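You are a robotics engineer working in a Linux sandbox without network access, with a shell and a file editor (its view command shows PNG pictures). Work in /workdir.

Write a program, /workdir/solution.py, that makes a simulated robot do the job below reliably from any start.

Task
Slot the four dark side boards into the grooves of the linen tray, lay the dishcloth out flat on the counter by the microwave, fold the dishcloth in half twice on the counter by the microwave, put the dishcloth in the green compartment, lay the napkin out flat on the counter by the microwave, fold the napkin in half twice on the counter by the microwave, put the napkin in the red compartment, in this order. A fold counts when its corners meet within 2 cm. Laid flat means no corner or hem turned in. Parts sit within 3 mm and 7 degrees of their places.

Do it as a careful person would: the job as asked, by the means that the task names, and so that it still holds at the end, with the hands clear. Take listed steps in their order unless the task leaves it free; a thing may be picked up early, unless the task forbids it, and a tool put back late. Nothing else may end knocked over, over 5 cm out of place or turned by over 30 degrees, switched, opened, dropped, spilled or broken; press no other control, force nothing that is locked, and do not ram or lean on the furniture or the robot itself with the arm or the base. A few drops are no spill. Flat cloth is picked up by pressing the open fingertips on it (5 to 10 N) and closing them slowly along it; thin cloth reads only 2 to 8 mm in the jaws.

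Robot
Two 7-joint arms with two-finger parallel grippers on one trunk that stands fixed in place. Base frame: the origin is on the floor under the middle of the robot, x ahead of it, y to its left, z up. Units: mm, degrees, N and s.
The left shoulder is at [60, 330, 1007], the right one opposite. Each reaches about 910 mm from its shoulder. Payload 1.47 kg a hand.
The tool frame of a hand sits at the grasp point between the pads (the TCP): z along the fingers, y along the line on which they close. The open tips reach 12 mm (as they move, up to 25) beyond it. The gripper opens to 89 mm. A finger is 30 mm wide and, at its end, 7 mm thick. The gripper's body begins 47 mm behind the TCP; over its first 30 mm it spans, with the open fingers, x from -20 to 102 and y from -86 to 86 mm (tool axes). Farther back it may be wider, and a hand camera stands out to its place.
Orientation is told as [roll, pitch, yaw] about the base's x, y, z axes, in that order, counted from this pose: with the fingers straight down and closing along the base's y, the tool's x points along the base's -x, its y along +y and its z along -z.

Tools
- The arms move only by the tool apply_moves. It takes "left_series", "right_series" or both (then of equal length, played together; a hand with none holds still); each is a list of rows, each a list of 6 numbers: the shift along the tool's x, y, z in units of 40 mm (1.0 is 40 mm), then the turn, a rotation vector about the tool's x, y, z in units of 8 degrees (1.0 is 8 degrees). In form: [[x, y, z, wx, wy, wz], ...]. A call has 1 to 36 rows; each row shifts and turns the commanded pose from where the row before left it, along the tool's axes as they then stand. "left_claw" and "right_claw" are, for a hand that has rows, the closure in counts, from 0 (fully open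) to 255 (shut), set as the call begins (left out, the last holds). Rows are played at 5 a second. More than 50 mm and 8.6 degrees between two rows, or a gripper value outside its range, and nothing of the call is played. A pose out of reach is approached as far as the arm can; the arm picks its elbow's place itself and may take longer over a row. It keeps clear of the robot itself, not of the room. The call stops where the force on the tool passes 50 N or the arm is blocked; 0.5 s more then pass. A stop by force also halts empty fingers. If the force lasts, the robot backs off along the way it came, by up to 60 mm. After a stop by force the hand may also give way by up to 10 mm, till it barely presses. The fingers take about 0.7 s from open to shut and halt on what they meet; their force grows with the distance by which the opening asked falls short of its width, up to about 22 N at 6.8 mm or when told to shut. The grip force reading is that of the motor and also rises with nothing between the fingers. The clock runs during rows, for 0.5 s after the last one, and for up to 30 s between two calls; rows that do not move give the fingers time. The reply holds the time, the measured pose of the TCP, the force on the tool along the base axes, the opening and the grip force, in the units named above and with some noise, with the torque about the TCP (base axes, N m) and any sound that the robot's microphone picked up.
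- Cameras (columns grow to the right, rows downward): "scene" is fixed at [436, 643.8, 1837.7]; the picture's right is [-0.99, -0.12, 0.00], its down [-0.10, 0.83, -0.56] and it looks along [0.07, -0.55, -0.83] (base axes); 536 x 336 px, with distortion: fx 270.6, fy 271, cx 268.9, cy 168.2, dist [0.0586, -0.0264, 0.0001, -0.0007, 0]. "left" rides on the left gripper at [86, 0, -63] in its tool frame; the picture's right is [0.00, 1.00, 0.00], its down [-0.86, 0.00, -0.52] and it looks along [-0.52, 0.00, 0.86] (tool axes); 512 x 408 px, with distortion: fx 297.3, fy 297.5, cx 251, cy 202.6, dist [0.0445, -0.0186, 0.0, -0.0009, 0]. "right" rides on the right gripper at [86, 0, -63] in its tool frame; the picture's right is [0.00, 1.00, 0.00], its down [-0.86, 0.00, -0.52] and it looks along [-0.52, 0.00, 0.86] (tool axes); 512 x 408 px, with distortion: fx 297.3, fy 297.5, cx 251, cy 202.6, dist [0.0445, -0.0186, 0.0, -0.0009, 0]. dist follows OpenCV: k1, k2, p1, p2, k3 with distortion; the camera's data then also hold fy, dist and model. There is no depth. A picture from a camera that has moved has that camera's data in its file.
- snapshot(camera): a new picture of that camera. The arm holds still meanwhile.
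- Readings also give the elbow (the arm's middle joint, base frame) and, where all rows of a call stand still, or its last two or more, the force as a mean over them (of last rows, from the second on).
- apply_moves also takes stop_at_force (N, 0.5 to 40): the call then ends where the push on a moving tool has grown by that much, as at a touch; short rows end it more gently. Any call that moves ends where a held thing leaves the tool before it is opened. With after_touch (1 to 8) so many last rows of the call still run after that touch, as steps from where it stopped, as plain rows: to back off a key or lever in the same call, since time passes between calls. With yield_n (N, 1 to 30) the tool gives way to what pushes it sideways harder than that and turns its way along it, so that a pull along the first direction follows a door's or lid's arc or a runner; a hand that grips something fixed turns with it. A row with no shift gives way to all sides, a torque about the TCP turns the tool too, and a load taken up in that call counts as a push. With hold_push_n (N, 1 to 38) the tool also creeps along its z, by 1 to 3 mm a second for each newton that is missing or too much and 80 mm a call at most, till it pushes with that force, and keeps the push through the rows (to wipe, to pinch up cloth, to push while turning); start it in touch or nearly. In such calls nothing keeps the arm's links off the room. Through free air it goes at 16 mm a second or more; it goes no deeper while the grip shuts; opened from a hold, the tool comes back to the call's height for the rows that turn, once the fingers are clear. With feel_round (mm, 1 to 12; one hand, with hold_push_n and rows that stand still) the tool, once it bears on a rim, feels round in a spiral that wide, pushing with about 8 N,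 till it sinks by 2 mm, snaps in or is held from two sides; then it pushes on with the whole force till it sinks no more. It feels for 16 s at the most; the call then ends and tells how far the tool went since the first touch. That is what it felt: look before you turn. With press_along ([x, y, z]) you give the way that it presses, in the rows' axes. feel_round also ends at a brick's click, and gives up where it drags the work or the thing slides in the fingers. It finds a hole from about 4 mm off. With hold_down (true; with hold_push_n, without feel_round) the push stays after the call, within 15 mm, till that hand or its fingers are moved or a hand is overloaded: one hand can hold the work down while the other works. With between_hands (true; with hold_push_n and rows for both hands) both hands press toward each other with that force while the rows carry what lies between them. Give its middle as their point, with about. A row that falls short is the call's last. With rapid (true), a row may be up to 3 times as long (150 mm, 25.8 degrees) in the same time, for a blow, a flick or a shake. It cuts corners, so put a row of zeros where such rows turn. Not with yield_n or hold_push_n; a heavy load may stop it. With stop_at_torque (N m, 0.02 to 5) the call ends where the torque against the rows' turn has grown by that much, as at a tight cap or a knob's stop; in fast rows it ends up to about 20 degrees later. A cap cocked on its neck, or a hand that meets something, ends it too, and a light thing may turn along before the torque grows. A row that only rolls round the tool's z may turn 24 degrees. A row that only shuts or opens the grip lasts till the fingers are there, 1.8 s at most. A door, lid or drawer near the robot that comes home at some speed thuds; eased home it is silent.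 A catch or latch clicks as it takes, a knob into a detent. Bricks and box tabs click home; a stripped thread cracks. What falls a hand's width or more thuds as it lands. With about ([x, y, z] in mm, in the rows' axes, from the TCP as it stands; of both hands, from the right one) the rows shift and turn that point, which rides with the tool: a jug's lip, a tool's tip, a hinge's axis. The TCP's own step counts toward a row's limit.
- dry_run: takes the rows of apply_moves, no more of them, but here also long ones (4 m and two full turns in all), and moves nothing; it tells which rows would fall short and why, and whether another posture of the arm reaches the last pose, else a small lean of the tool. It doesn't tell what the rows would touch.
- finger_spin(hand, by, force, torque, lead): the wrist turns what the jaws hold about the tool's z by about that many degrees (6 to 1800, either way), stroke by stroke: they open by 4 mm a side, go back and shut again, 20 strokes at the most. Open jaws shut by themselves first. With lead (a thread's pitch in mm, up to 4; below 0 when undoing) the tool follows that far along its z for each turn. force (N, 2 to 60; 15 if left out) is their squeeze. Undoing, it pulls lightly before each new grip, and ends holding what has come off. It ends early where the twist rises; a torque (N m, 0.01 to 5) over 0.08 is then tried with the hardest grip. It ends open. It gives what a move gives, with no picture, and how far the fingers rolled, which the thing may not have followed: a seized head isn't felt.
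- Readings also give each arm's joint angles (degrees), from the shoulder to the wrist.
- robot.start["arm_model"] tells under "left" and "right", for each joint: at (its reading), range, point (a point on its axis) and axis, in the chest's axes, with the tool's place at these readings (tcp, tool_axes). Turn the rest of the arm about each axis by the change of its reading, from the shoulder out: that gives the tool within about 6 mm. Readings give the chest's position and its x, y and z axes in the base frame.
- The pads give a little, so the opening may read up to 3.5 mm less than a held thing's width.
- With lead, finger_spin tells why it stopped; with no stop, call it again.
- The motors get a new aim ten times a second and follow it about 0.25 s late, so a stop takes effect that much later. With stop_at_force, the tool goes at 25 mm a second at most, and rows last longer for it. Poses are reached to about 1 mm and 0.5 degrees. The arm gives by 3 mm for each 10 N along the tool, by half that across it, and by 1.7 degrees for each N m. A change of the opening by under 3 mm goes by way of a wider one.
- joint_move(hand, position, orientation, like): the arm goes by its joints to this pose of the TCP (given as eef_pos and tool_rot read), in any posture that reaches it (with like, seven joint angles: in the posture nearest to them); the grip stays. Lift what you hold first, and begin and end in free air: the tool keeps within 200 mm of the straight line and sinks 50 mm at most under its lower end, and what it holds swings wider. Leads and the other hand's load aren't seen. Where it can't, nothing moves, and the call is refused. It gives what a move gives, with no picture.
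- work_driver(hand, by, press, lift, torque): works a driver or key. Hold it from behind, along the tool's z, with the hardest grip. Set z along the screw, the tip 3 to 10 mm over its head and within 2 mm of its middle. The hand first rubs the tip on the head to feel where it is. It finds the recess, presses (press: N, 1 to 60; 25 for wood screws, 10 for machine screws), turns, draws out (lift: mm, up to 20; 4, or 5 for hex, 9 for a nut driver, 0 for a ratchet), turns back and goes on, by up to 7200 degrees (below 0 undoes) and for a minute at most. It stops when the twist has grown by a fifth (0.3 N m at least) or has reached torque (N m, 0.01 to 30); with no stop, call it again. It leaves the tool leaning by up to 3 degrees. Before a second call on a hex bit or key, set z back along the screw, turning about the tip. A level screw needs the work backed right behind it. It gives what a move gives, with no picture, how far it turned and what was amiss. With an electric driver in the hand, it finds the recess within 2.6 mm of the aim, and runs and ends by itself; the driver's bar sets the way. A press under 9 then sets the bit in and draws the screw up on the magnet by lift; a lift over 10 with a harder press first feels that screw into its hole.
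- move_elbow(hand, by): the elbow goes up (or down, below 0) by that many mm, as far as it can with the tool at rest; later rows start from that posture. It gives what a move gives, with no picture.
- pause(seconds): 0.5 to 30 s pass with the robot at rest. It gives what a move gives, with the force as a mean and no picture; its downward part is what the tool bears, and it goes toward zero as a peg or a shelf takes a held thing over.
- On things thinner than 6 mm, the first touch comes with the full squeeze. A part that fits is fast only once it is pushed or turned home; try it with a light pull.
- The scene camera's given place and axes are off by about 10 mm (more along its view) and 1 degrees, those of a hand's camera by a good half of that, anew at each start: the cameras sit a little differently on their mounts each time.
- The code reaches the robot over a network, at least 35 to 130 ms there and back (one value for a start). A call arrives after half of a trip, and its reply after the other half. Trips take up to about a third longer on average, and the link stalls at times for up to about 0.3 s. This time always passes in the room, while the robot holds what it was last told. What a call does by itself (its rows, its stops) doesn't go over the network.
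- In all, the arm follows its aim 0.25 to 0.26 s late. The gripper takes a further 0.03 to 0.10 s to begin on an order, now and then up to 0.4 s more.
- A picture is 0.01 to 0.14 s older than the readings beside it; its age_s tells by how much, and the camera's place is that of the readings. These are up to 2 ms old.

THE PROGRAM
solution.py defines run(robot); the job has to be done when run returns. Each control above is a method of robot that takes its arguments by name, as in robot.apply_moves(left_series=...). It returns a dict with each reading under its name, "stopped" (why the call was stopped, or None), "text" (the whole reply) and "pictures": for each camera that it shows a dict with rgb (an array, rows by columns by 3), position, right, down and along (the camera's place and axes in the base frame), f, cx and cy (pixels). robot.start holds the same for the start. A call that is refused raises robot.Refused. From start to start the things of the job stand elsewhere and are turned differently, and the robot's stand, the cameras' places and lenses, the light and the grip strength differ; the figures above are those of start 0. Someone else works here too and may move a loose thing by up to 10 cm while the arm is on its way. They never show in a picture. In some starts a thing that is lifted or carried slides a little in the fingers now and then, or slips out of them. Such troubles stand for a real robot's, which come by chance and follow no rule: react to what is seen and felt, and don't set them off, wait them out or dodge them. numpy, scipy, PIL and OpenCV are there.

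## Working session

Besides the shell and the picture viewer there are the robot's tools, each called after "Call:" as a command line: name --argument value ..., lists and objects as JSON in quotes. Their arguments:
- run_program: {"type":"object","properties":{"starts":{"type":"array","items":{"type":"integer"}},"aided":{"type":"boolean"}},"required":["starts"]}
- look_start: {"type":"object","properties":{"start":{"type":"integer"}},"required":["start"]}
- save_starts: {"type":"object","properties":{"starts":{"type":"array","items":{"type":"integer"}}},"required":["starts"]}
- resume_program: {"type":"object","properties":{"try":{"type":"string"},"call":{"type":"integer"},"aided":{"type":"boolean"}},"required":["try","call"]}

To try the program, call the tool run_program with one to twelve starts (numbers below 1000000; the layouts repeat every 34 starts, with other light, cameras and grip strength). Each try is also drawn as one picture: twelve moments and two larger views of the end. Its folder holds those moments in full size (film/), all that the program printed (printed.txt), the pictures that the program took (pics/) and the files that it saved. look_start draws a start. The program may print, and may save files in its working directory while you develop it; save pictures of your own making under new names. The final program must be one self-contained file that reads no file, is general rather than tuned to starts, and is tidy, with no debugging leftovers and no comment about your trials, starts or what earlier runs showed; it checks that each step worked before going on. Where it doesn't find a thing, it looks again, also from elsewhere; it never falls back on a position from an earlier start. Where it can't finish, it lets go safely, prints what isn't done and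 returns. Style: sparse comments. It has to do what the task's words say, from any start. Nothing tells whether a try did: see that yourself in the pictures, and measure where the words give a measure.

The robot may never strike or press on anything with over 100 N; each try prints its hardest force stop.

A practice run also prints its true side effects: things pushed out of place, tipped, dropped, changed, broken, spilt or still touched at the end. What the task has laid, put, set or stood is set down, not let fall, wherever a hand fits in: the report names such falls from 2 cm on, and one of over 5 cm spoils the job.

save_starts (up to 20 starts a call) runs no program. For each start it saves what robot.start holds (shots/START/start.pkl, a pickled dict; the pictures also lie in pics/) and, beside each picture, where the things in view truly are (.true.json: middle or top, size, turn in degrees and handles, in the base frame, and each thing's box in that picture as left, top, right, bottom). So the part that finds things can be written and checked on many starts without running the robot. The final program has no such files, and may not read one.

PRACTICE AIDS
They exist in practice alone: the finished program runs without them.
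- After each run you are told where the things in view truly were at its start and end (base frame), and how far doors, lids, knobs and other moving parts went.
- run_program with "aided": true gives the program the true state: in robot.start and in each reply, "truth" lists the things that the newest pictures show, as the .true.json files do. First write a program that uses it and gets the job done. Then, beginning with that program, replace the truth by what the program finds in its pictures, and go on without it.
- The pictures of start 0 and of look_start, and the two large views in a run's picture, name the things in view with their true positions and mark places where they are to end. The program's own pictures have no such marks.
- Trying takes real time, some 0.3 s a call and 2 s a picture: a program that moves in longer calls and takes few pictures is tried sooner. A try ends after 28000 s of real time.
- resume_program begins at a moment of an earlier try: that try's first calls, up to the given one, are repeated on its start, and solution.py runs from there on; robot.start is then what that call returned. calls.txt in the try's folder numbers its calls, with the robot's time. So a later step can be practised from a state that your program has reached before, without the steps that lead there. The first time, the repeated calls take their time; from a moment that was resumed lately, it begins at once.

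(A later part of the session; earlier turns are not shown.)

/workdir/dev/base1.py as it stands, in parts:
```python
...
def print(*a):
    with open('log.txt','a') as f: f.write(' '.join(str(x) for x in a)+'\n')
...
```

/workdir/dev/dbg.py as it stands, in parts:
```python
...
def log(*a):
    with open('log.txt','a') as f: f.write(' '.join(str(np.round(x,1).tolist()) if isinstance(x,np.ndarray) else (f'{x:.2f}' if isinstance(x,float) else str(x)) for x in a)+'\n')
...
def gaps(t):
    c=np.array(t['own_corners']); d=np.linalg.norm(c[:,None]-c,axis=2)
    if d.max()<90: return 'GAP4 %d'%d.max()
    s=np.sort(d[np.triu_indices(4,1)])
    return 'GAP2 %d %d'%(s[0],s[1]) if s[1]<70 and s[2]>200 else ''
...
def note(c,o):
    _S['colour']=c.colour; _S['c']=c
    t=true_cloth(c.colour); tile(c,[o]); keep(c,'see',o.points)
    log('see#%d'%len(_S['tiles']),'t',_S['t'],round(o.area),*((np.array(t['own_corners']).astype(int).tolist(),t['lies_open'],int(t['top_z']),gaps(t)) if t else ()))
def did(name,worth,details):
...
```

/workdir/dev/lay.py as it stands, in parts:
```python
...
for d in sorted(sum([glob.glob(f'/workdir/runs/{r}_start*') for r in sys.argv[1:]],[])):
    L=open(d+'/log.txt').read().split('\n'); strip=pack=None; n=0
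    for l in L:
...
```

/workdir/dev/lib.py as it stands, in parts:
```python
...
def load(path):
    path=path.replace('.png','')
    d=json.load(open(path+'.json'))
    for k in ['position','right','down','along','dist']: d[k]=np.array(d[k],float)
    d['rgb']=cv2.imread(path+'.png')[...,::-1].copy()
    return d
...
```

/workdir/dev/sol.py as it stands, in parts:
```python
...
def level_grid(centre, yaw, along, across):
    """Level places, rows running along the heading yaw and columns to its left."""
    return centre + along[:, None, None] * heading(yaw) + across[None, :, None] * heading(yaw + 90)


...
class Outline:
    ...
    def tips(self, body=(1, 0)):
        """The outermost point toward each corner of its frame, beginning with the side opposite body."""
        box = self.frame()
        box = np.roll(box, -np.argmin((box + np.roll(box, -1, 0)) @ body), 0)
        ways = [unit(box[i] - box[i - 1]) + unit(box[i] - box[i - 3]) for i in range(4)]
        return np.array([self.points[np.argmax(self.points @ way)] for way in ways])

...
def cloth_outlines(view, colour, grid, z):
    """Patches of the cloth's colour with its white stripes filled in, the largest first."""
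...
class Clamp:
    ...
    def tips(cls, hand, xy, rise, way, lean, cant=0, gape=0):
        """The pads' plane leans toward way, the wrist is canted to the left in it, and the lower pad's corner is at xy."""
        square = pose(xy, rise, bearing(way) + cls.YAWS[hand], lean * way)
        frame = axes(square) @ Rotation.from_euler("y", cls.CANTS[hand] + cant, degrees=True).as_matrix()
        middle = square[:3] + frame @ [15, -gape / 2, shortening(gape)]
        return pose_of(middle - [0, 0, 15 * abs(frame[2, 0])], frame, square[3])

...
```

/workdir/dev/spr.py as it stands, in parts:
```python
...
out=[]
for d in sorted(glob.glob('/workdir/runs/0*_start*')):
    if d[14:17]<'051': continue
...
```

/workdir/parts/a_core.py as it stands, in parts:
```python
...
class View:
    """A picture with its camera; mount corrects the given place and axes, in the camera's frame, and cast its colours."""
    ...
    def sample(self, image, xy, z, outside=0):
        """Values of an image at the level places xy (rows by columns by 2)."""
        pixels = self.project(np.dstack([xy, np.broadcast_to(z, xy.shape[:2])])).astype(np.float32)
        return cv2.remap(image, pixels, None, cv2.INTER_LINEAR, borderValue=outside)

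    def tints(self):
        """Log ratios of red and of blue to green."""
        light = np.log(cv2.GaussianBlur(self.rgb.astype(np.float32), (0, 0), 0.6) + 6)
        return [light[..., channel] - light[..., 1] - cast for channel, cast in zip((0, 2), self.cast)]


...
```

View /workdir/dev/v.png

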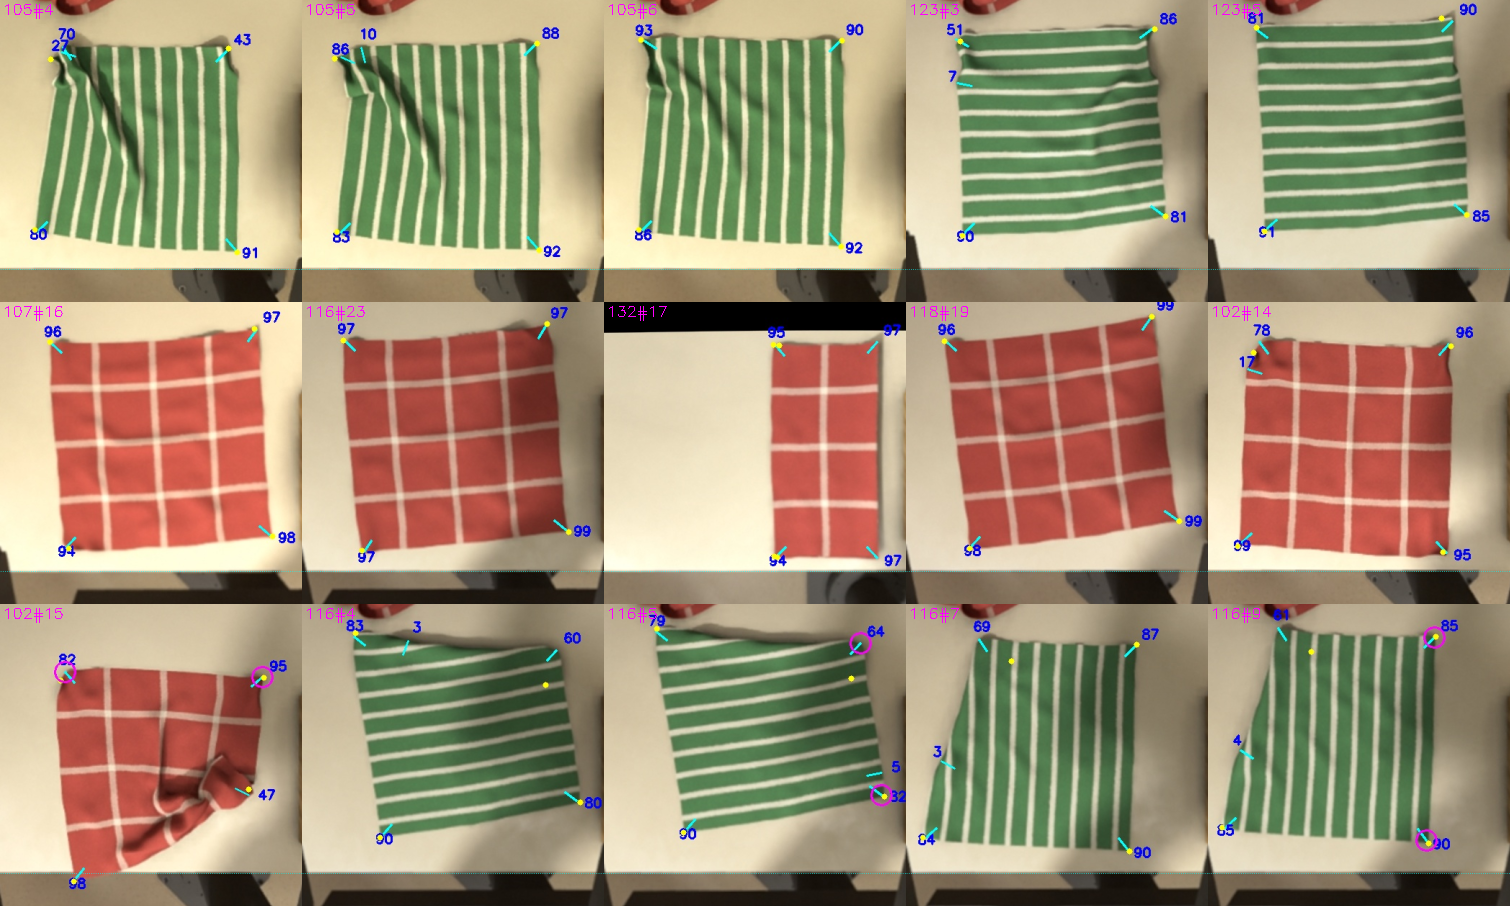

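```bash
cd /workdir && cat > dev/flats.py <<'E'
import sys; sys.path.insert(0,'/workdir/dev'); from colour import *
S.log=lambda *a:0
rows=[]
for d in sorted(glob.glob('/workdir/runs/0*_start*')):
    if d[14:17]<'051' or not os.path.exists(d+'/log.txt'): continue
    L=open(d+'/log.txt').read().split('\n'); I=[i for i,l in enumerate(L) if l.startswith('see#')]
    want={int(L[a].split()[0][4:]) for a,b in zip(I,I[1:]+[len(L)]) if any(x.startswith('  ends') for x in L[a:b])}
    for f in sorted(glob.glob(d+'/k*.pkl')):
        k=pickle.load(open(f,'rb'))
        if k['kind']!='see' or k['tile'] not in want or not k['truth']: continue
        T=k['tray']; G=S.level_grid(T['xy'],T['yaw'],np.arange(-75.,545),np.arange(-255.,285))
        v=S.View(k['picture'],k['mount']); g=S.level_grid(np.array(k['truth']['centre'][:2]),0,np.arange(-90.,90),np.arange(-90.,90)); r,b=[v.sample(x,g,912) for x in v.tints()]
        o=S.cloth_outlines(v,k['colour'],G,T['z']+2)[0]; c=np.array(k['truth']['own_corners']); t=o.tips()
        rows.append((k['colour'],round(np.sqrt(o.area),1),int(np.linalg.norm(t-np.roll(t,1,0),axis=1).min()),int(np.linalg.norm(t[:2]-t[2:],axis=1).min()/2**.5),'| true side',int(np.linalg.norm(c-np.roll(c,1,0),axis=1).min()),'in',int(np.linalg.norm(c[:,None,:2]-t,axis=2).min(1).max()),k['truth']['lies_open'],int(k['truth']['top_z']),d[14:].replace('start',''),round(float(np.median(r)),2)))
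for col in('green','red'):
    R=sorted(r for r in rows if r[0]==col); print(len(R),np.percentile([r[1] for r in R],(10,25,50,75,100)),np.percentile([r[2] for r in R],(10,25,50,75,100)),np.percentile([r[3] for r in R],(10,25,50,75,100)))
    for i,r in enumerate(R):
        if i<12 or r[7]>11: print(*r[1:])
E
python3 dev/flats.py
```

```text
56 [274.65  276.375 277.6   278.225 280.5  ] [268.5 269.  271.  272.  274. ] [269. 271. 273. 274. 276.]
272.5 262 267 | true side 264 in 5 0.96 926 064_105 -0.33
272.9 264 270 | true side 271 in 5 0.96 924 051_35 -0.3
273.7 269 267 | true side 275 in 5 0.98 922 063_22 -0.34
273.8 267 271 | true side 257 in 14 0.96 920 064_123 -0.34
274.0 271 267 | true side 273 in 6 0.97 925 054_48 -0.35
274.3 270 264 | true side 271 in 8 0.98 921 052_56 -0.3
275.0 267 267 | true side 275 in 7 0.99 921 054_56 -0.3
275.3 270 272 | true side 278 in 6 0.98 919 052_37 -0.35
275.3 273 272 | true side 273 in 5 0.98 921 054_34 -0.36
275.5 274 274 | true side 281 in 5 0.99 921 056_72 -0.29
275.9 269 268 | true side 276 in 7 0.98 918 052_48 -0.34
275.9 270 273 | true side 276 in 6 0.99 918 052_67 -0.3
55 [284.2  284.65 285.5  286.3  288.1 ] [275.  277.5 281.  282.  285. ] [278. 280. 282. 283. 286.]
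280.5 250 275 | true side 250 in 5 0.93 924 051_26 0.79
282.0 275 277 | true side 277 in 7 0.95 924 051_37 0.76
283.4 275 275 | true side 278 in 8 0.97 921 051_39 0.8
283.7 274 279 | true side 276 in 6 0.97 926 054_34 0.75
283.7 275 281 | true side 279 in 6 0.96 919 053_15 0.76
284.2 275 277 | true side 283 in 7 0.97 925 056_72 0.78
284.2 275 279 | true side 276 in 6 0.96 920 053_67 0.8
284.2 278 280 | true side 281 in 5 0.97 923 051_15 0.76
284.3 277 280 | true side 282 in 7 0.97 920 052_48 0.81
284.3 279 280 | true side 283 in 6 0.97 918 064_107 0.78
284.4 280 281 | true side 287 in 4 0.96 918 053_37 0.76
284.5 275 281 | true side 279 in 6 0.96 918 054_67 0.81
287.8 274 280 | true side 274 in 13 0.99 922 053_26 0.79
```

```bash
cd /workdir && wc -l parts/* && cat dev/final.sh dev/mk.sh dev/ed.py && cat parts/d_clothsee.py
```

```text
  266 parts/a_core.py
  112 parts/b_tray.py
   60 parts/c_boardsee.py
  170 parts/d_clothsee.py
   15 parts/e_counter.py
  114 parts/f_survey.py
  195 parts/g_boards.py
  257 parts/h_fingers.py
  365 parts/i_linen.py
   21 parts/z_run.py
 1575 total
#!/bin/bash
# final.sh : the self-contained program
cd /workdir; cat parts/[a-z]_*.py | grep -v '#D$' > solution.py; python3 -m py_compile solution.py && python3 -m pyflakes solution.py 2>/dev/null; wc -l solution.py
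#!/bin/bash
# mk.sh tailfile
cd /workdir; cat parts/[a-y]_*.py dev/dbg.py > dev/sol.py; cat dev/sol.py "$1" > solution.py; python3 -m py_compile solution.py
def sub(f,a,b):
    f='/workdir/'+f; s=open(f).read(); assert a in s,(f,a); open(f,'w').write(s.replace(a,b,1))
def between(f,a,b,new):
    f='/workdir/'+f; s=open(f).read(); i=s.index(a); j=s.index(b,i+1) if b else len(s); open(f,'w').write(s[:i]+new+s[j:])


def disc(radius):
    return cv2.getStructuringElement(cv2.MORPH_ELLIPSE, (2 * radius + 1, 2 * radius + 1))


def cross(a, b):
    return a[..., 0] * b[..., 1] - a[..., 1] * b[..., 0]


def bounding_corner(points, out, aside):
    """Where the outermost hems meet at the corner that lies toward out and aside."""
    near = points[np.linalg.norm(points - points[np.argmax(points @ (out + aside / 2))], axis=1) < 22]
    return (near @ out).max() * out + (near @ aside).max() * aside


class Corner:
    """A point of a cloth's outline, with the hems that leave it and how much it looks like a true corner."""

    def __init__(self, outline, index, whiteness):
        self.index = index
        lines, self.runs = [], []
        for way in (1, -1):
            hem = outline[(index + way * np.arange(5, 400)) % len(outline)]
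            middle = hem[:22].mean(0)
            along = np.linalg.svd(hem[:22] - middle)[2][0]
            along *= np.sign(along @ (middle - outline[index]))
            stray = np.abs(cross(along, hem - middle)) - 0.1 * np.arange(len(hem))
            lines.append((middle, along))
            self.runs.append(5 + np.argmax(stray > 1.5))
        (a, self.ahead), (b, self.behind) = lines
        self.angle = (bearing(self.behind) - bearing(self.ahead)) % 360
        self.inward = heading(bearing(self.ahead) + self.angle / 2)
        slant = cross(self.ahead, self.behind)
        self.xy = a + self.ahead * cross(b - a, self.behind) / slant if slant > 0.5 else outline[index]
        self.score = self.likeness(outline, whiteness(self.xy))

    def likeness(self, outline, whiteness):
        """The odds that it is one of the cloth's own corners: square, sharp, far out, and with little of the stripes."""
        x, y = np.mgrid[-24:51, -24:51]
        local = Frame(*self.xy, 0, bearing(self.inward) - 45).local(outline)
        inside = cv2.fillPoly(np.zeros(x.shape, np.uint8), [np.rint(local + 24).astype(np.int32)], 1)
        misfit = (inside != (np.minimum(x, y) >= 0))[np.hypot(x, y) < 50].mean()
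        blunt = min(np.linalg.norm(local, axis=1).min(), 8)
        return expit(2.8 - 0.7 * np.log(misfit + 0.01) - self.angle / 26 - 0.42 * blunt
                     + np.linalg.norm(local.mean(0)) / 68 - 2 * np.sqrt(whiteness))

    def hems(self, sense):
        """The way of its hem that runs counter-clockwise (sense 1) or clockwise, and the way from that hem inward."""
        along = bearing(self.inward) - sense * np.clip(self.angle / 2, 25, 45)
        return heading(along), heading(along + 90 * sense)


class Outline:
    """A cloth's silhouette on the counter, counter-clockwise in steps of about a millimetre."""

    def __init__(self, points, whole, stripes):
        self.points, self.whole, self.stripes = points, whole, stripes
        self.polygon = points.astype(np.float32)
        moments = cv2.moments(self.polygon)
        self.area = moments["m00"]
        self.centre = np.array([moments["m10"], moments["m01"]]) / self.area
        ahead, behind = np.roll(points, -16, 0) - points, np.roll(points, 16, 0) - points
        angle = (bearing(behind.T) - bearing(ahead.T)) % 360
        tips = np.flatnonzero((angle < 150) & (angle == ndimage.minimum_filter1d(angle, 25, mode="wrap")))
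        self.corners = sorted((Corner(points, i, self.whiteness) for i in tips), key=lambda corner: -corner.score)

    def whiteness(self, xy):
        """The stripes' share in a corner at xy, compared with their share in the whole."""
        return (np.linalg.norm(self.stripes - xy, axis=1) < 45).sum() / 1400 / (len(self.stripes) / self.area + 0.01)

    def hem(self, first, second):
        """How much the outline from one corner to the next looks like one whole side of the cloth."""
        count = (second.index - first.index) % len(self.points)
        steps = np.diff(np.roll(self.points, -first.index, 0)[5:max(count - 5, 40):12], axis=0)
        kink = np.abs(nearest(np.diff(bearing(steps.T)), 0)).max()
        return np.exp(-((count - CLOTH_SIDE + 14) / 30) ** 2 - (kink / 60) ** 4)

    def adjacent(self, first, second):
        """How likely two corners are to share a side: the circle on a diagonal would hold the whole cloth."""
        squares = sum(((self.points - corner.xy) ** 2).sum(1) for corner in (first, second))
        if squares.max() > 2 * CLOTH_SIDE ** 2:
            return 1.0
        spans = [np.linalg.norm(third.xy - corner.xy) for corner in (first, second)
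                 for third in self.corners if third.score > 0.3 and third not in (first, second)]
        return np.interp(max(spans) / np.linalg.norm(first.xy - second.xy), (0.9, 1.1), (0.12, 0.8)) if spans else 0.45

    def frame(self):
        """The corners of the smallest rectangle around it, counter-clockwise."""
        box = cv2.boxPoints(cv2.minAreaRect(self.polygon)).astype(float)
        return box[np.argsort(bearing((box - self.centre).T))]

    def tips(self, body=(1, 0)):
        """The outermost point toward each corner of its frame, beginning with the side opposite body."""
        box = self.frame()
        box = np.roll(box, -np.argmin((box + np.roll(box, -1, 0)) @ body), 0)
        ways = [unit(box[i] - box[i - 1]) + unit(box[i] - box[i - 3]) for i in range(4)]
        return np.array([self.points[np.argmax(self.points @ way)] for way in ways])

    def end(self, body):
        """The left and the right corner of the side opposite body."""
        tips = self.tips(body)
        way = unit(tips[2] + tips[3] - tips[0] - tips[1])
        return [bounding_corner(self.points, -way, heading(bearing(way) + turn)) for turn in (90, -90)]

    def full_corners(self):
        """Where the corners would be if each side ran on as straight as its middle."""
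        tips, lines = self.tips(), []
        for a, b in zip(np.roll(tips, 1, 0), tips):
            middle = self.points[np.linalg.norm(self.points - self.nearest((a + b) / 2), axis=1) < 75]
            lines.append((middle.mean(0), np.linalg.svd(middle - middle.mean(0), full_matrices=False)[2][0]))
        return [a + u * cross(b - a, v) / cross(u, v) for (a, u), (b, v) in zip(lines, lines[1:] + lines[:1])]

    def square(self, side, slack):
        """Whether it is the open cloth, with no corner or hem drawn in by more than slack."""
        tips = self.tips()
        diagonals = np.linalg.norm(tips[:2] - tips[2:], axis=1) / np.sqrt(2)
        if min(np.sqrt(self.area), *diagonals + 8) < side - 8 - slack:
            return False
        dent = max(cv2.pointPolygonTest(tips.astype(np.float32), tuple(point), True) for point in self.points)
        if slack > 20: log("  flat?", round(np.sqrt(self.area)), diagonals.round(), "dent", round(dent), [round(-self.depth(c)) for c in self.full_corners()])  #D
        return dent < 8 + slack and min(map(self.depth, self.full_corners())) > -slack

    def flat(self, side):
        """Whether it is the open cloth, with no side shortened by a pleat."""
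        tips = self.tips()
        return self.square(side, 15) and np.linalg.norm(tips - np.roll(tips, 1, 0), axis=1).min() > side - 25

    def fullness(self):
        return self.area / np.prod(cv2.minAreaRect(self.polygon)[1])

    def oblong(self, width, length):
        """Whether it is about that rectangle, of whose length some may hang out of sight."""
        sides = cv2.minAreaRect(self.polygon)[1]
        if self.fullness() > 0.8: log("  folded?", np.round(sides), self.fullness())  #D
        return self.fullness() > 0.85 and any(abs(a - width) < 25 and -50 < b - length < 25 for a, b in (sides, sides[::-1]))

    def nearest(self, xy):
        return self.points[np.argmin(np.linalg.norm(self.points - xy, axis=1))]

    def depth(self, xy):
        return cv2.pointPolygonTest(self.polygon, (float(xy[0]), float(xy[1])), True)


def cloth_dye(view, colour):
    """Positive where the picture has the cloth's colour."""
    red, blue = view.tints()
    dye = np.minimum(-0.2 - red, -0.08 - blue) if colour == "green" else np.minimum(red - 0.5, blue + 0.25)
    dye[view.rgb.max(2) < 30] = -1
    return dye


def cloth_outlines(view, colour, grid, z):
    """Patches of the cloth's colour with its white stripes filled in, the largest first."""
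    dyed = (view.sample(cloth_dye(view, colour), grid, z, -1) > 0).astype(np.uint8)
    mask = cv2.morphologyEx(cv2.morphologyEx(dyed, cv2.MORPH_OPEN, disc(1)), cv2.MORPH_CLOSE, disc(9))
    stripes = grid[cv2.erode(mask, disc(3)) > dyed]
    outlines = []
    for contour in cv2.findContours(mask, cv2.RETR_EXTERNAL, cv2.CHAIN_APPROX_NONE)[0]:
        if cv2.contourArea(contour) < 2000:
            continue
        points = ndimage.gaussian_filter1d(grid[contour[:, 0, 1], contour[:, 0, 0]], 1, axis=0, mode="wrap")
        if cross(points, np.roll(points, -1, 0)).sum() < 0:
            points = points[::-1]
        walked = np.r_[0, np.cumsum(np.linalg.norm(np.diff(points, axis=0), axis=1))]
        points = np.array([np.interp(np.arange(walked[-1]), walked, axis) for axis in points.T]).T
        pixels = view.project(np.c_[points, np.full(len(points), z)])
        whole = (pixels > 3).all() and (pixels < np.array(view.rgb.shape[1::-1]) - 4).all()
        outlines.append(Outline(points, whole, stripes))
    return sorted(outlines, key=lambda outline: -outline.area)
```

```bash
cd /workdir && cat parts/h_fingers.py
```

```text
def shortening(gape):
    """How far the fingertips draw back as they open."""
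    return 0.00236 * np.maximum(gape - 16, 0) ** 2


class Pinch:
    """A hand's hold on cloth: where the pads meet, the way they close, and how far the hand follows meanwhile."""

    def __init__(self, hand, xy, way, gape, sweep=0.0, floor=0.0):
        self.hand, self.xy, self.way, self.gape, self.sweep, self.floor = hand, xy, way, gape, sweep, floor
        self.yaw = None

    @classmethod
    def of_hem(cls, hand, tip, way, across):
        """Beside the point tip; way is square to the hem and across runs along it."""
        return cls(hand, tip + BITE * way + 9 * across, way, BITE + 11, BITE / 2 + 5)

    def raised(self, rise):
        return pose(self.xy, self.floor + rise, self.yaw)


class Line:
    """A line of the cloth that both hands hold; at each of its ends, the cloth lies toward that end's body."""

    def __init__(self, pinches, ends, bodies):
        self.pinches, self.ends, self.bodies = pinches, ends, bodies
        self.length = np.linalg.norm(ends[0] - ends[1])
        self.sense = np.sign(cross(bodies[0] + bodies[1], ends[0] - ends[1]))

    def left(self, way):
        return self.sense * heading(bearing(way) + 90)

    def twist(self, body, way):
        """How far a hand turns till its end lies toward way, without the arms crossing."""
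        swing = nearest(bearing(self.left(way)), 90) - nearest(bearing(self.ends[0] - self.ends[1]), 90)
        return nearest(bearing(way) - bearing(body), swing)

    def lifted(self, stages):
        return {p.hand: [shifted(p.raised(rise), along * body) for along, rise in stages]
                for p, body in zip(self.pinches, self.bodies)}

    def swung(self, base, way, low, high):
        """Waypoints that turn the line about its middle on the way to base, so that it stays taut."""
        start, end = self.lifted([(0, low)]), self.paths(base, way, [(0, high)])
        chords = [(p["left"][0] - p["right"][0])[:2] for p in (start, end)]
        paths = {hand: np.linspace(start[hand][0], end[hand][0], 5) for hand in HANDS}
        turned = heading(np.linspace(*(nearest(bearing(chord), 90) for chord in chords), 5)).T
        bulge = turned * np.linspace(*np.linalg.norm(chords, axis=1), 5)[:, None] - np.linspace(*chords, 5)
        for hand in HANDS:
            paths[hand][:, :2] += SIDE[hand] * bulge / 2
        return paths

    def paths(self, base, way, stages):
        """Waypoints for stages, each the hands' distance from base toward way and their rise."""
        paths = {}
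        for p, end, body in zip(self.pinches, self.ends, self.bodies):
            twist = self.twist(body, way)
            aside = (self.length / 2 - abs(cross(body, p.xy - end))) * SIDE[p.hand] * self.left(way)
            paths[p.hand] = [pose(base + (along + (p.xy - end) @ body) * way + aside, rise, p.yaw + twist) for along, rise in stages]
        return paths


class Clamp:
    """Both hands' flat hold on the ends of a hem: for each, how deep it is and how far from the left end."""

    YAWS, CANTS, LEAN = {"left": 90, "right": -270}, {"left": 50, "right": 0}, 32

    def __init__(self, depths, insets):
        self.depths, self.insets = depths, insets

    @classmethod
    def tips(cls, hand, xy, rise, way, lean, cant=0, gape=0):
        """The pads' plane leans toward way, the wrist is canted to the left in it, and the lower pad's corner is at xy."""
        square = pose(xy, rise, bearing(way) + cls.YAWS[hand], lean * way)
        frame = axes(square) @ Rotation.from_euler("y", cls.CANTS[hand] + cant, degrees=True).as_matrix()
        middle = square[:3] + frame @ [15, -gape / 2, shortening(gape)]
        return pose_of(middle - [0, 0, 15 * abs(frame[2, 0])], frame, square[3])

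    def paths(self, corner, way, stages):
        """Waypoints for stages, each a shift toward way, a rise and a lean."""
        left = heading(bearing(way) + 90)
        return {hand: [self.tips(hand, corner + (self.depths[hand] + along) * way - self.insets[hand] * left, rise, way, lean)
                       for along, rise, lean in stages] for hand in HANDS}


class Fingers:
    """Works on cloth with poses that give the fingertips' place and their rise over the counter."""

    HULL = np.array([(x, y * share, z) for share in (-1, -0.5, 0, 0.5, 1) for x, y, z in
                     [(-20, 80, -47), (20, 80, -47), (-20, 80, -77), (20, 80, -77), (60, 25, -47), (102, 25, -47),
                      (105, 25, -77), (-40, 40, -105), (-42, 42, -140), (-45, 45, -180), (-15, 40, 0), (15, 40, 0)]])

    def __init__(self, place):
        self.place, self.arms = place, place.arms

    def tcp(self, hand, tips, way=None):
        p = upright = shifted(tips, z=self.place.counter + TIP)
        for _ in range(3):
            p = np.r_[upright[:4], self.arms.reaching(hand, np.r_[p[:4], tips[4:]], way, 60)[4:]]
            frame = axes(p)
            p = shifted(p, -TIP * frame[:2, 2], 15 * abs(frame[2, 0]) - TIP * (1 + frame[2, 2]))
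        return p

    def straddling(self, pinch):
        """The open fingertips' pose, level on both sides of the hem; None if the hand can't get there."""
        hand, tray = pinch.hand, self.place.tray
        tips = shifted(pinch.raised(0), -pinch.sweep * pinch.way)
        p = self.tcp(hand, tips, heading(nearest(pinch.yaw, bearing(self.arms.outward(hand, tips)), 180)))
        hull = p[:3] + self.HULL[self.HULL[:, 2] <= -pinch.floor] @ axes(p).T
        room = hull[:, 2] - self.place.counter - BOARD_TOP * (np.abs(tray.local(hull[:, :2])) < TRAY_HALF + 6).all(1)
        return np.r_[tips[:4], p[4:]] if room.min() > 6 and self.arms.span(hand, p) < ARM_SPAN + 3 else None

    def wind(self, pinch, goal, twist):
        """Choose the wrist's turn so that it can twist on the way to goal; returns how awkward that is."""
        strains, square = {}, bearing(pinch.way)
        for skew, turns in itertools.product((0, 20, -20), np.arange(-630, 631, 180)):
            pinch.way, pinch.yaw = heading(square + skew), square + skew + turns
            ends = SIDE[pinch.hand] * np.array([pinch.yaw + turn - bearing(self.arms.outward(pinch.hand, xy))
                                                for turn, xy in ((0, pinch.xy), (twist, goal))])
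            start = self.straddling(pinch) if np.abs(ends - 180).max() < 168 else None
            strains[skew, turns] = (np.inf if start is None else
                                    abs(ends.mean() - 205) + 8 * np.linalg.norm(start[4:]) + 7 * abs(skew))
        skew, turns = min(strains, key=strains.get)
        pinch.way, pinch.yaw = heading(square + skew), square + skew + turns
        return strains[skew, turns]

    def easiest(self, pinches, goal, twist):
        strains = [self.wind(pinch, goal, twist) for pinch in pinches]
        return pinches[np.argmin(strains)] if min(strains) < np.inf else None

    def can_lay(self, line, base, way):
        return all(self.wind(p, base + 115 * SIDE[p.hand] * line.left(way), line.twist(body, way)) < np.inf
                   for p, body in zip(line.pinches, line.bodies))

    def move(self, paths, **options):
        paths = {hand: [self.tcp(hand, p) for p in np.atleast_2d(path)] for hand, path in paths.items()}
        stopped = self.arms.move(paths, **options)
        if stopped:
            raise Mishap(stopped)

    def carry(self, paths, step=20, turn=8, **options):
        self.move(paths, step=step, turn=turn, **options)
        if not all(map(self.holds, paths)):
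            raise Mishap("the cloth slipped out")

    def pinch(self, pinches, press=10):
        """Press both fingertips down, and sweep the cloth up to the inner one with the outer one."""
        arms = self.arms
        for p in pinches:
            outer = p.xy - (p.sweep + p.gape / 2) * p.way
            p.xy = p.xy + p.way * next((d for d in range(30) if self.place.inland(outer + d * p.way) > 4), 0)
        starts = {p.hand: self.straddling(p) for p in pinches}
        if any(p is None for p in starts.values()):
            raise Mishap("out of reach")
        gapes = np.linspace(pinches[0].gape, 0, 5)
        shortened = shortening(gapes)
        self.move({hand: [shifted(p, z=110), shifted(p, z=25)] for hand, p in starts.items()},
                  step=[90, 35], grip=gapes[0], rest=1)
        arms.sync(starts)
        self.move({hand: shifted(p, z=-shortened[0] - 2) for hand, p in starts.items()}, step=8)
        for gape, growth in zip(gapes[1:], -np.diff(shortened)):
            for _ in range(6 if gape == gapes[1] else 2 if gape > 20 else 0):
                tilts = {p.hand: 1.2 * self.rocks(p) for p in pinches}
                if not any(tilts.values()) and min(arms.force(hand)[2] for hand in starts) > 0.65 * press:
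                    break
                arms.move({p.hand: self.bearing_down(p, press, 0, tilts[p.hand]) for p in pinches})
            arms.move({p.hand: shifted(self.bearing_down(p, press, p.sweep / 5, 0), z=growth) for p in pinches}, grip=gape)
        for hand in starts: say(arms, hand, "shut")  #D
        if not all(map(self.holds, starts)):
            raise Mishap("the pinch came up empty")

    def rocks(self, pinch):
        """Whether the inner fingertip bears nearly all of the push."""
        arms, hand = self.arms, pinch.hand
        force = arms.force(hand)
        moment = 1000 * np.array(arms.reading[hand + "_moment"]) - np.cross(TIP * axes(arms.aim[hand])[:, 2], force)
        return force[2] > 3 and cross(moment, pinch.way) > 0.22 * force[2] * (arms.width(hand) + 7)

    def bearing_down(self, pinch, press, sweep, tilt):
        """The hand's next pose: nearer to the wanted push, and with the outer fingertip tilted down."""
        aim = self.arms.aim[pinch.hand]
        rise = (0.25 if sweep else 0.5) * (self.arms.force(pinch.hand)[2] - press) - 0.2 * tilt
        place = aim[:3] + np.r_[(sweep - np.radians(tilt) * TIP) * pinch.way, rise]
        return pose_of(place, lean_matrix(tilt * pinch.way) @ axes(aim), aim[3])

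    def slide(self, xy, yaw, goal):
        """Press both left fingertips on folded cloth, and move it whole to the goal, square with the counter."""
        arms = self.arms
        tips = pose(xy, -shortening(OPEN), yaw + 180)
        self.move({"left": [shifted(tips, z=z) for z in (80, 22)]}, step=[80, 30], grip=OPEN, rest=1)
        arms.sync(["left"])
        self.move({"left": shifted(tips, z=1)}, step=7, rest=1)
        end = arms.measured("left")[:2] + goal - xy
        pressing = shifted(arms.aim["left"], z=0.6 * (arms.force("left")[2] - 4))
        arms.move({"left": [pressing, pressing + pose(goal - xy, 0, self.place.table.yaw - yaw)]}, step=8, turn=2, rest=1)
        arms.move({"left": shifted(arms.aim["left"], end - arms.measured("left")[:2])})
        say(arms, "left", "slid %s" % (arms.measured("left")[:2] - end).round(1))  #D
        arms.move({"left": [shifted(arms.aim["left"], z=z) for z in (15, 90)]}, step=[8, 40])

    def scoop(self, corner, way, overhangs, insets):
        """Get a finger under each end of a hem that overhangs the counter's edge, turn the hem up, and shut on it."""
        left, lean = heading(bearing(way) + 90), Clamp.LEAN

        def go(gape, lefts, rights, **options):
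            """A stage is a shift ahead and aside, a rise, a lean and an added cant."""
            self.move({hand: [Clamp.tips(hand, corner + ahead * way + (aside * SIDE[hand] - insets[hand]) * left,
                                         rise, way, *tilts, gape) for ahead, aside, rise, *tilts in stages]
                       for hand, stages in zip(HANDS, (lefts, rights))}, grip=gape, **options)

        def arc(slope, back=0, up=0, aside=0):
            """The right stage at which the hem's end, at that slope, rests on the lower pad."""
            depth = overhangs["right"] - 4 + (90 - lean - slope) / 11
            ahead, rise = overhangs["right"] * heading(180 - slope) + depth * heading(lean - 90)
            return ahead - back, aside, rise + up, lean, 0

        go(80, [(0, 110, 170, 10, -5), (0, 80, 70, 25, 7), (-12, 50, 0, 66, 7)],
           [arc(0, 0, 170, 50), arc(0, 10, 80), arc(0, 10, 35)], step=[70, 45, 30], turn=16, rest=1)
        self.arms.sync()
        go(80, [(-2.5, 38, -27, 66, 7), (-2.5, 0, -27, 66, 7)], [arc(-30, 18, 5), arc(-30, 3, 3)], step=[17, 14])
        watch(self, "under")  #D
        go(80, [(-2.5, 0, -16, 66, 7), (-4.5, 0, -9, 66, 7), (-5, 0, -4, 66, 7), (-3, 0, -3, 63, 7), (-2, 0, 1, 50, 7)],
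           [arc(slope, 2) for slope in (-14, 2, 18, 34, 50)], step=7, turn=10)
        watch(self, "raised")  #D
        for gape in (50, 28, 12, 0):
            go(gape, [(-2, 0, 2, 40, 0)], [arc(90 - lean)], step=8, turn=10)
        watch(self, "shut")  #D
        return Clamp({"left": overhangs["left"] - 3, "right": overhangs["right"] - 4}, insets)

    def tauten(self, line, base, way, stage, longest):
        """Part the hands until the line between them is taut."""
        line.length = longest
        goals = {hand: self.tcp(hand, path[0]) for hand, path in line.paths(base, way, [stage]).items()}
        self.arms.move(goals, step=1.6, stop_at_force=2.5)
        line.length -= sum(SIDE[hand] * (goals[hand] - self.arms.aim[hand])[:2] @ line.left(way) for hand in HANDS)
        log("  taut", float(line.length), [self.arms.width(h) for h in HANDS], [self.arms.force(h).round().tolist() for h in HANDS])  #D

    def splay(self, corner, out):
        """Hold the cloth down with one left fingertip, and open the other outward over its corner."""
        arms = self.arms
        tips = pose(corner - 66 * out, 0, nearest(bearing(out) + 90, 190, 180), 2.5 * out)
        self.move({"left": [shifted(tips, z=rise) for rise in (70, 16)]}, step=[70, 20], grip=8, rest=1)
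        arms.sync(["left"])
        self.move({"left": tips}, step=8)
        for gape in range(19, 75, 11):
            rise = 0.25 * (arms.force("left")[2] - 8) + shortening(gape - 11) - shortening(gape)
            arms.move({"left": shifted(arms.aim["left"], 5.5 * out, rise)}, grip=gape)
        arms.move({"left": shifted(arms.aim["left"], z=75)}, step=30)

    def holds(self, hand):
        return 1 < self.arms.width(hand) < 25

    def let_go(self, hands, opening=OPEN):
        arms = self.arms
        arms.grip(hands, opening, rest=1)
        arms.move({hand: [shifted(arms.aim[hand], z=z) for z in (30, 110)] for hand in hands}, step=[15, 45])
```

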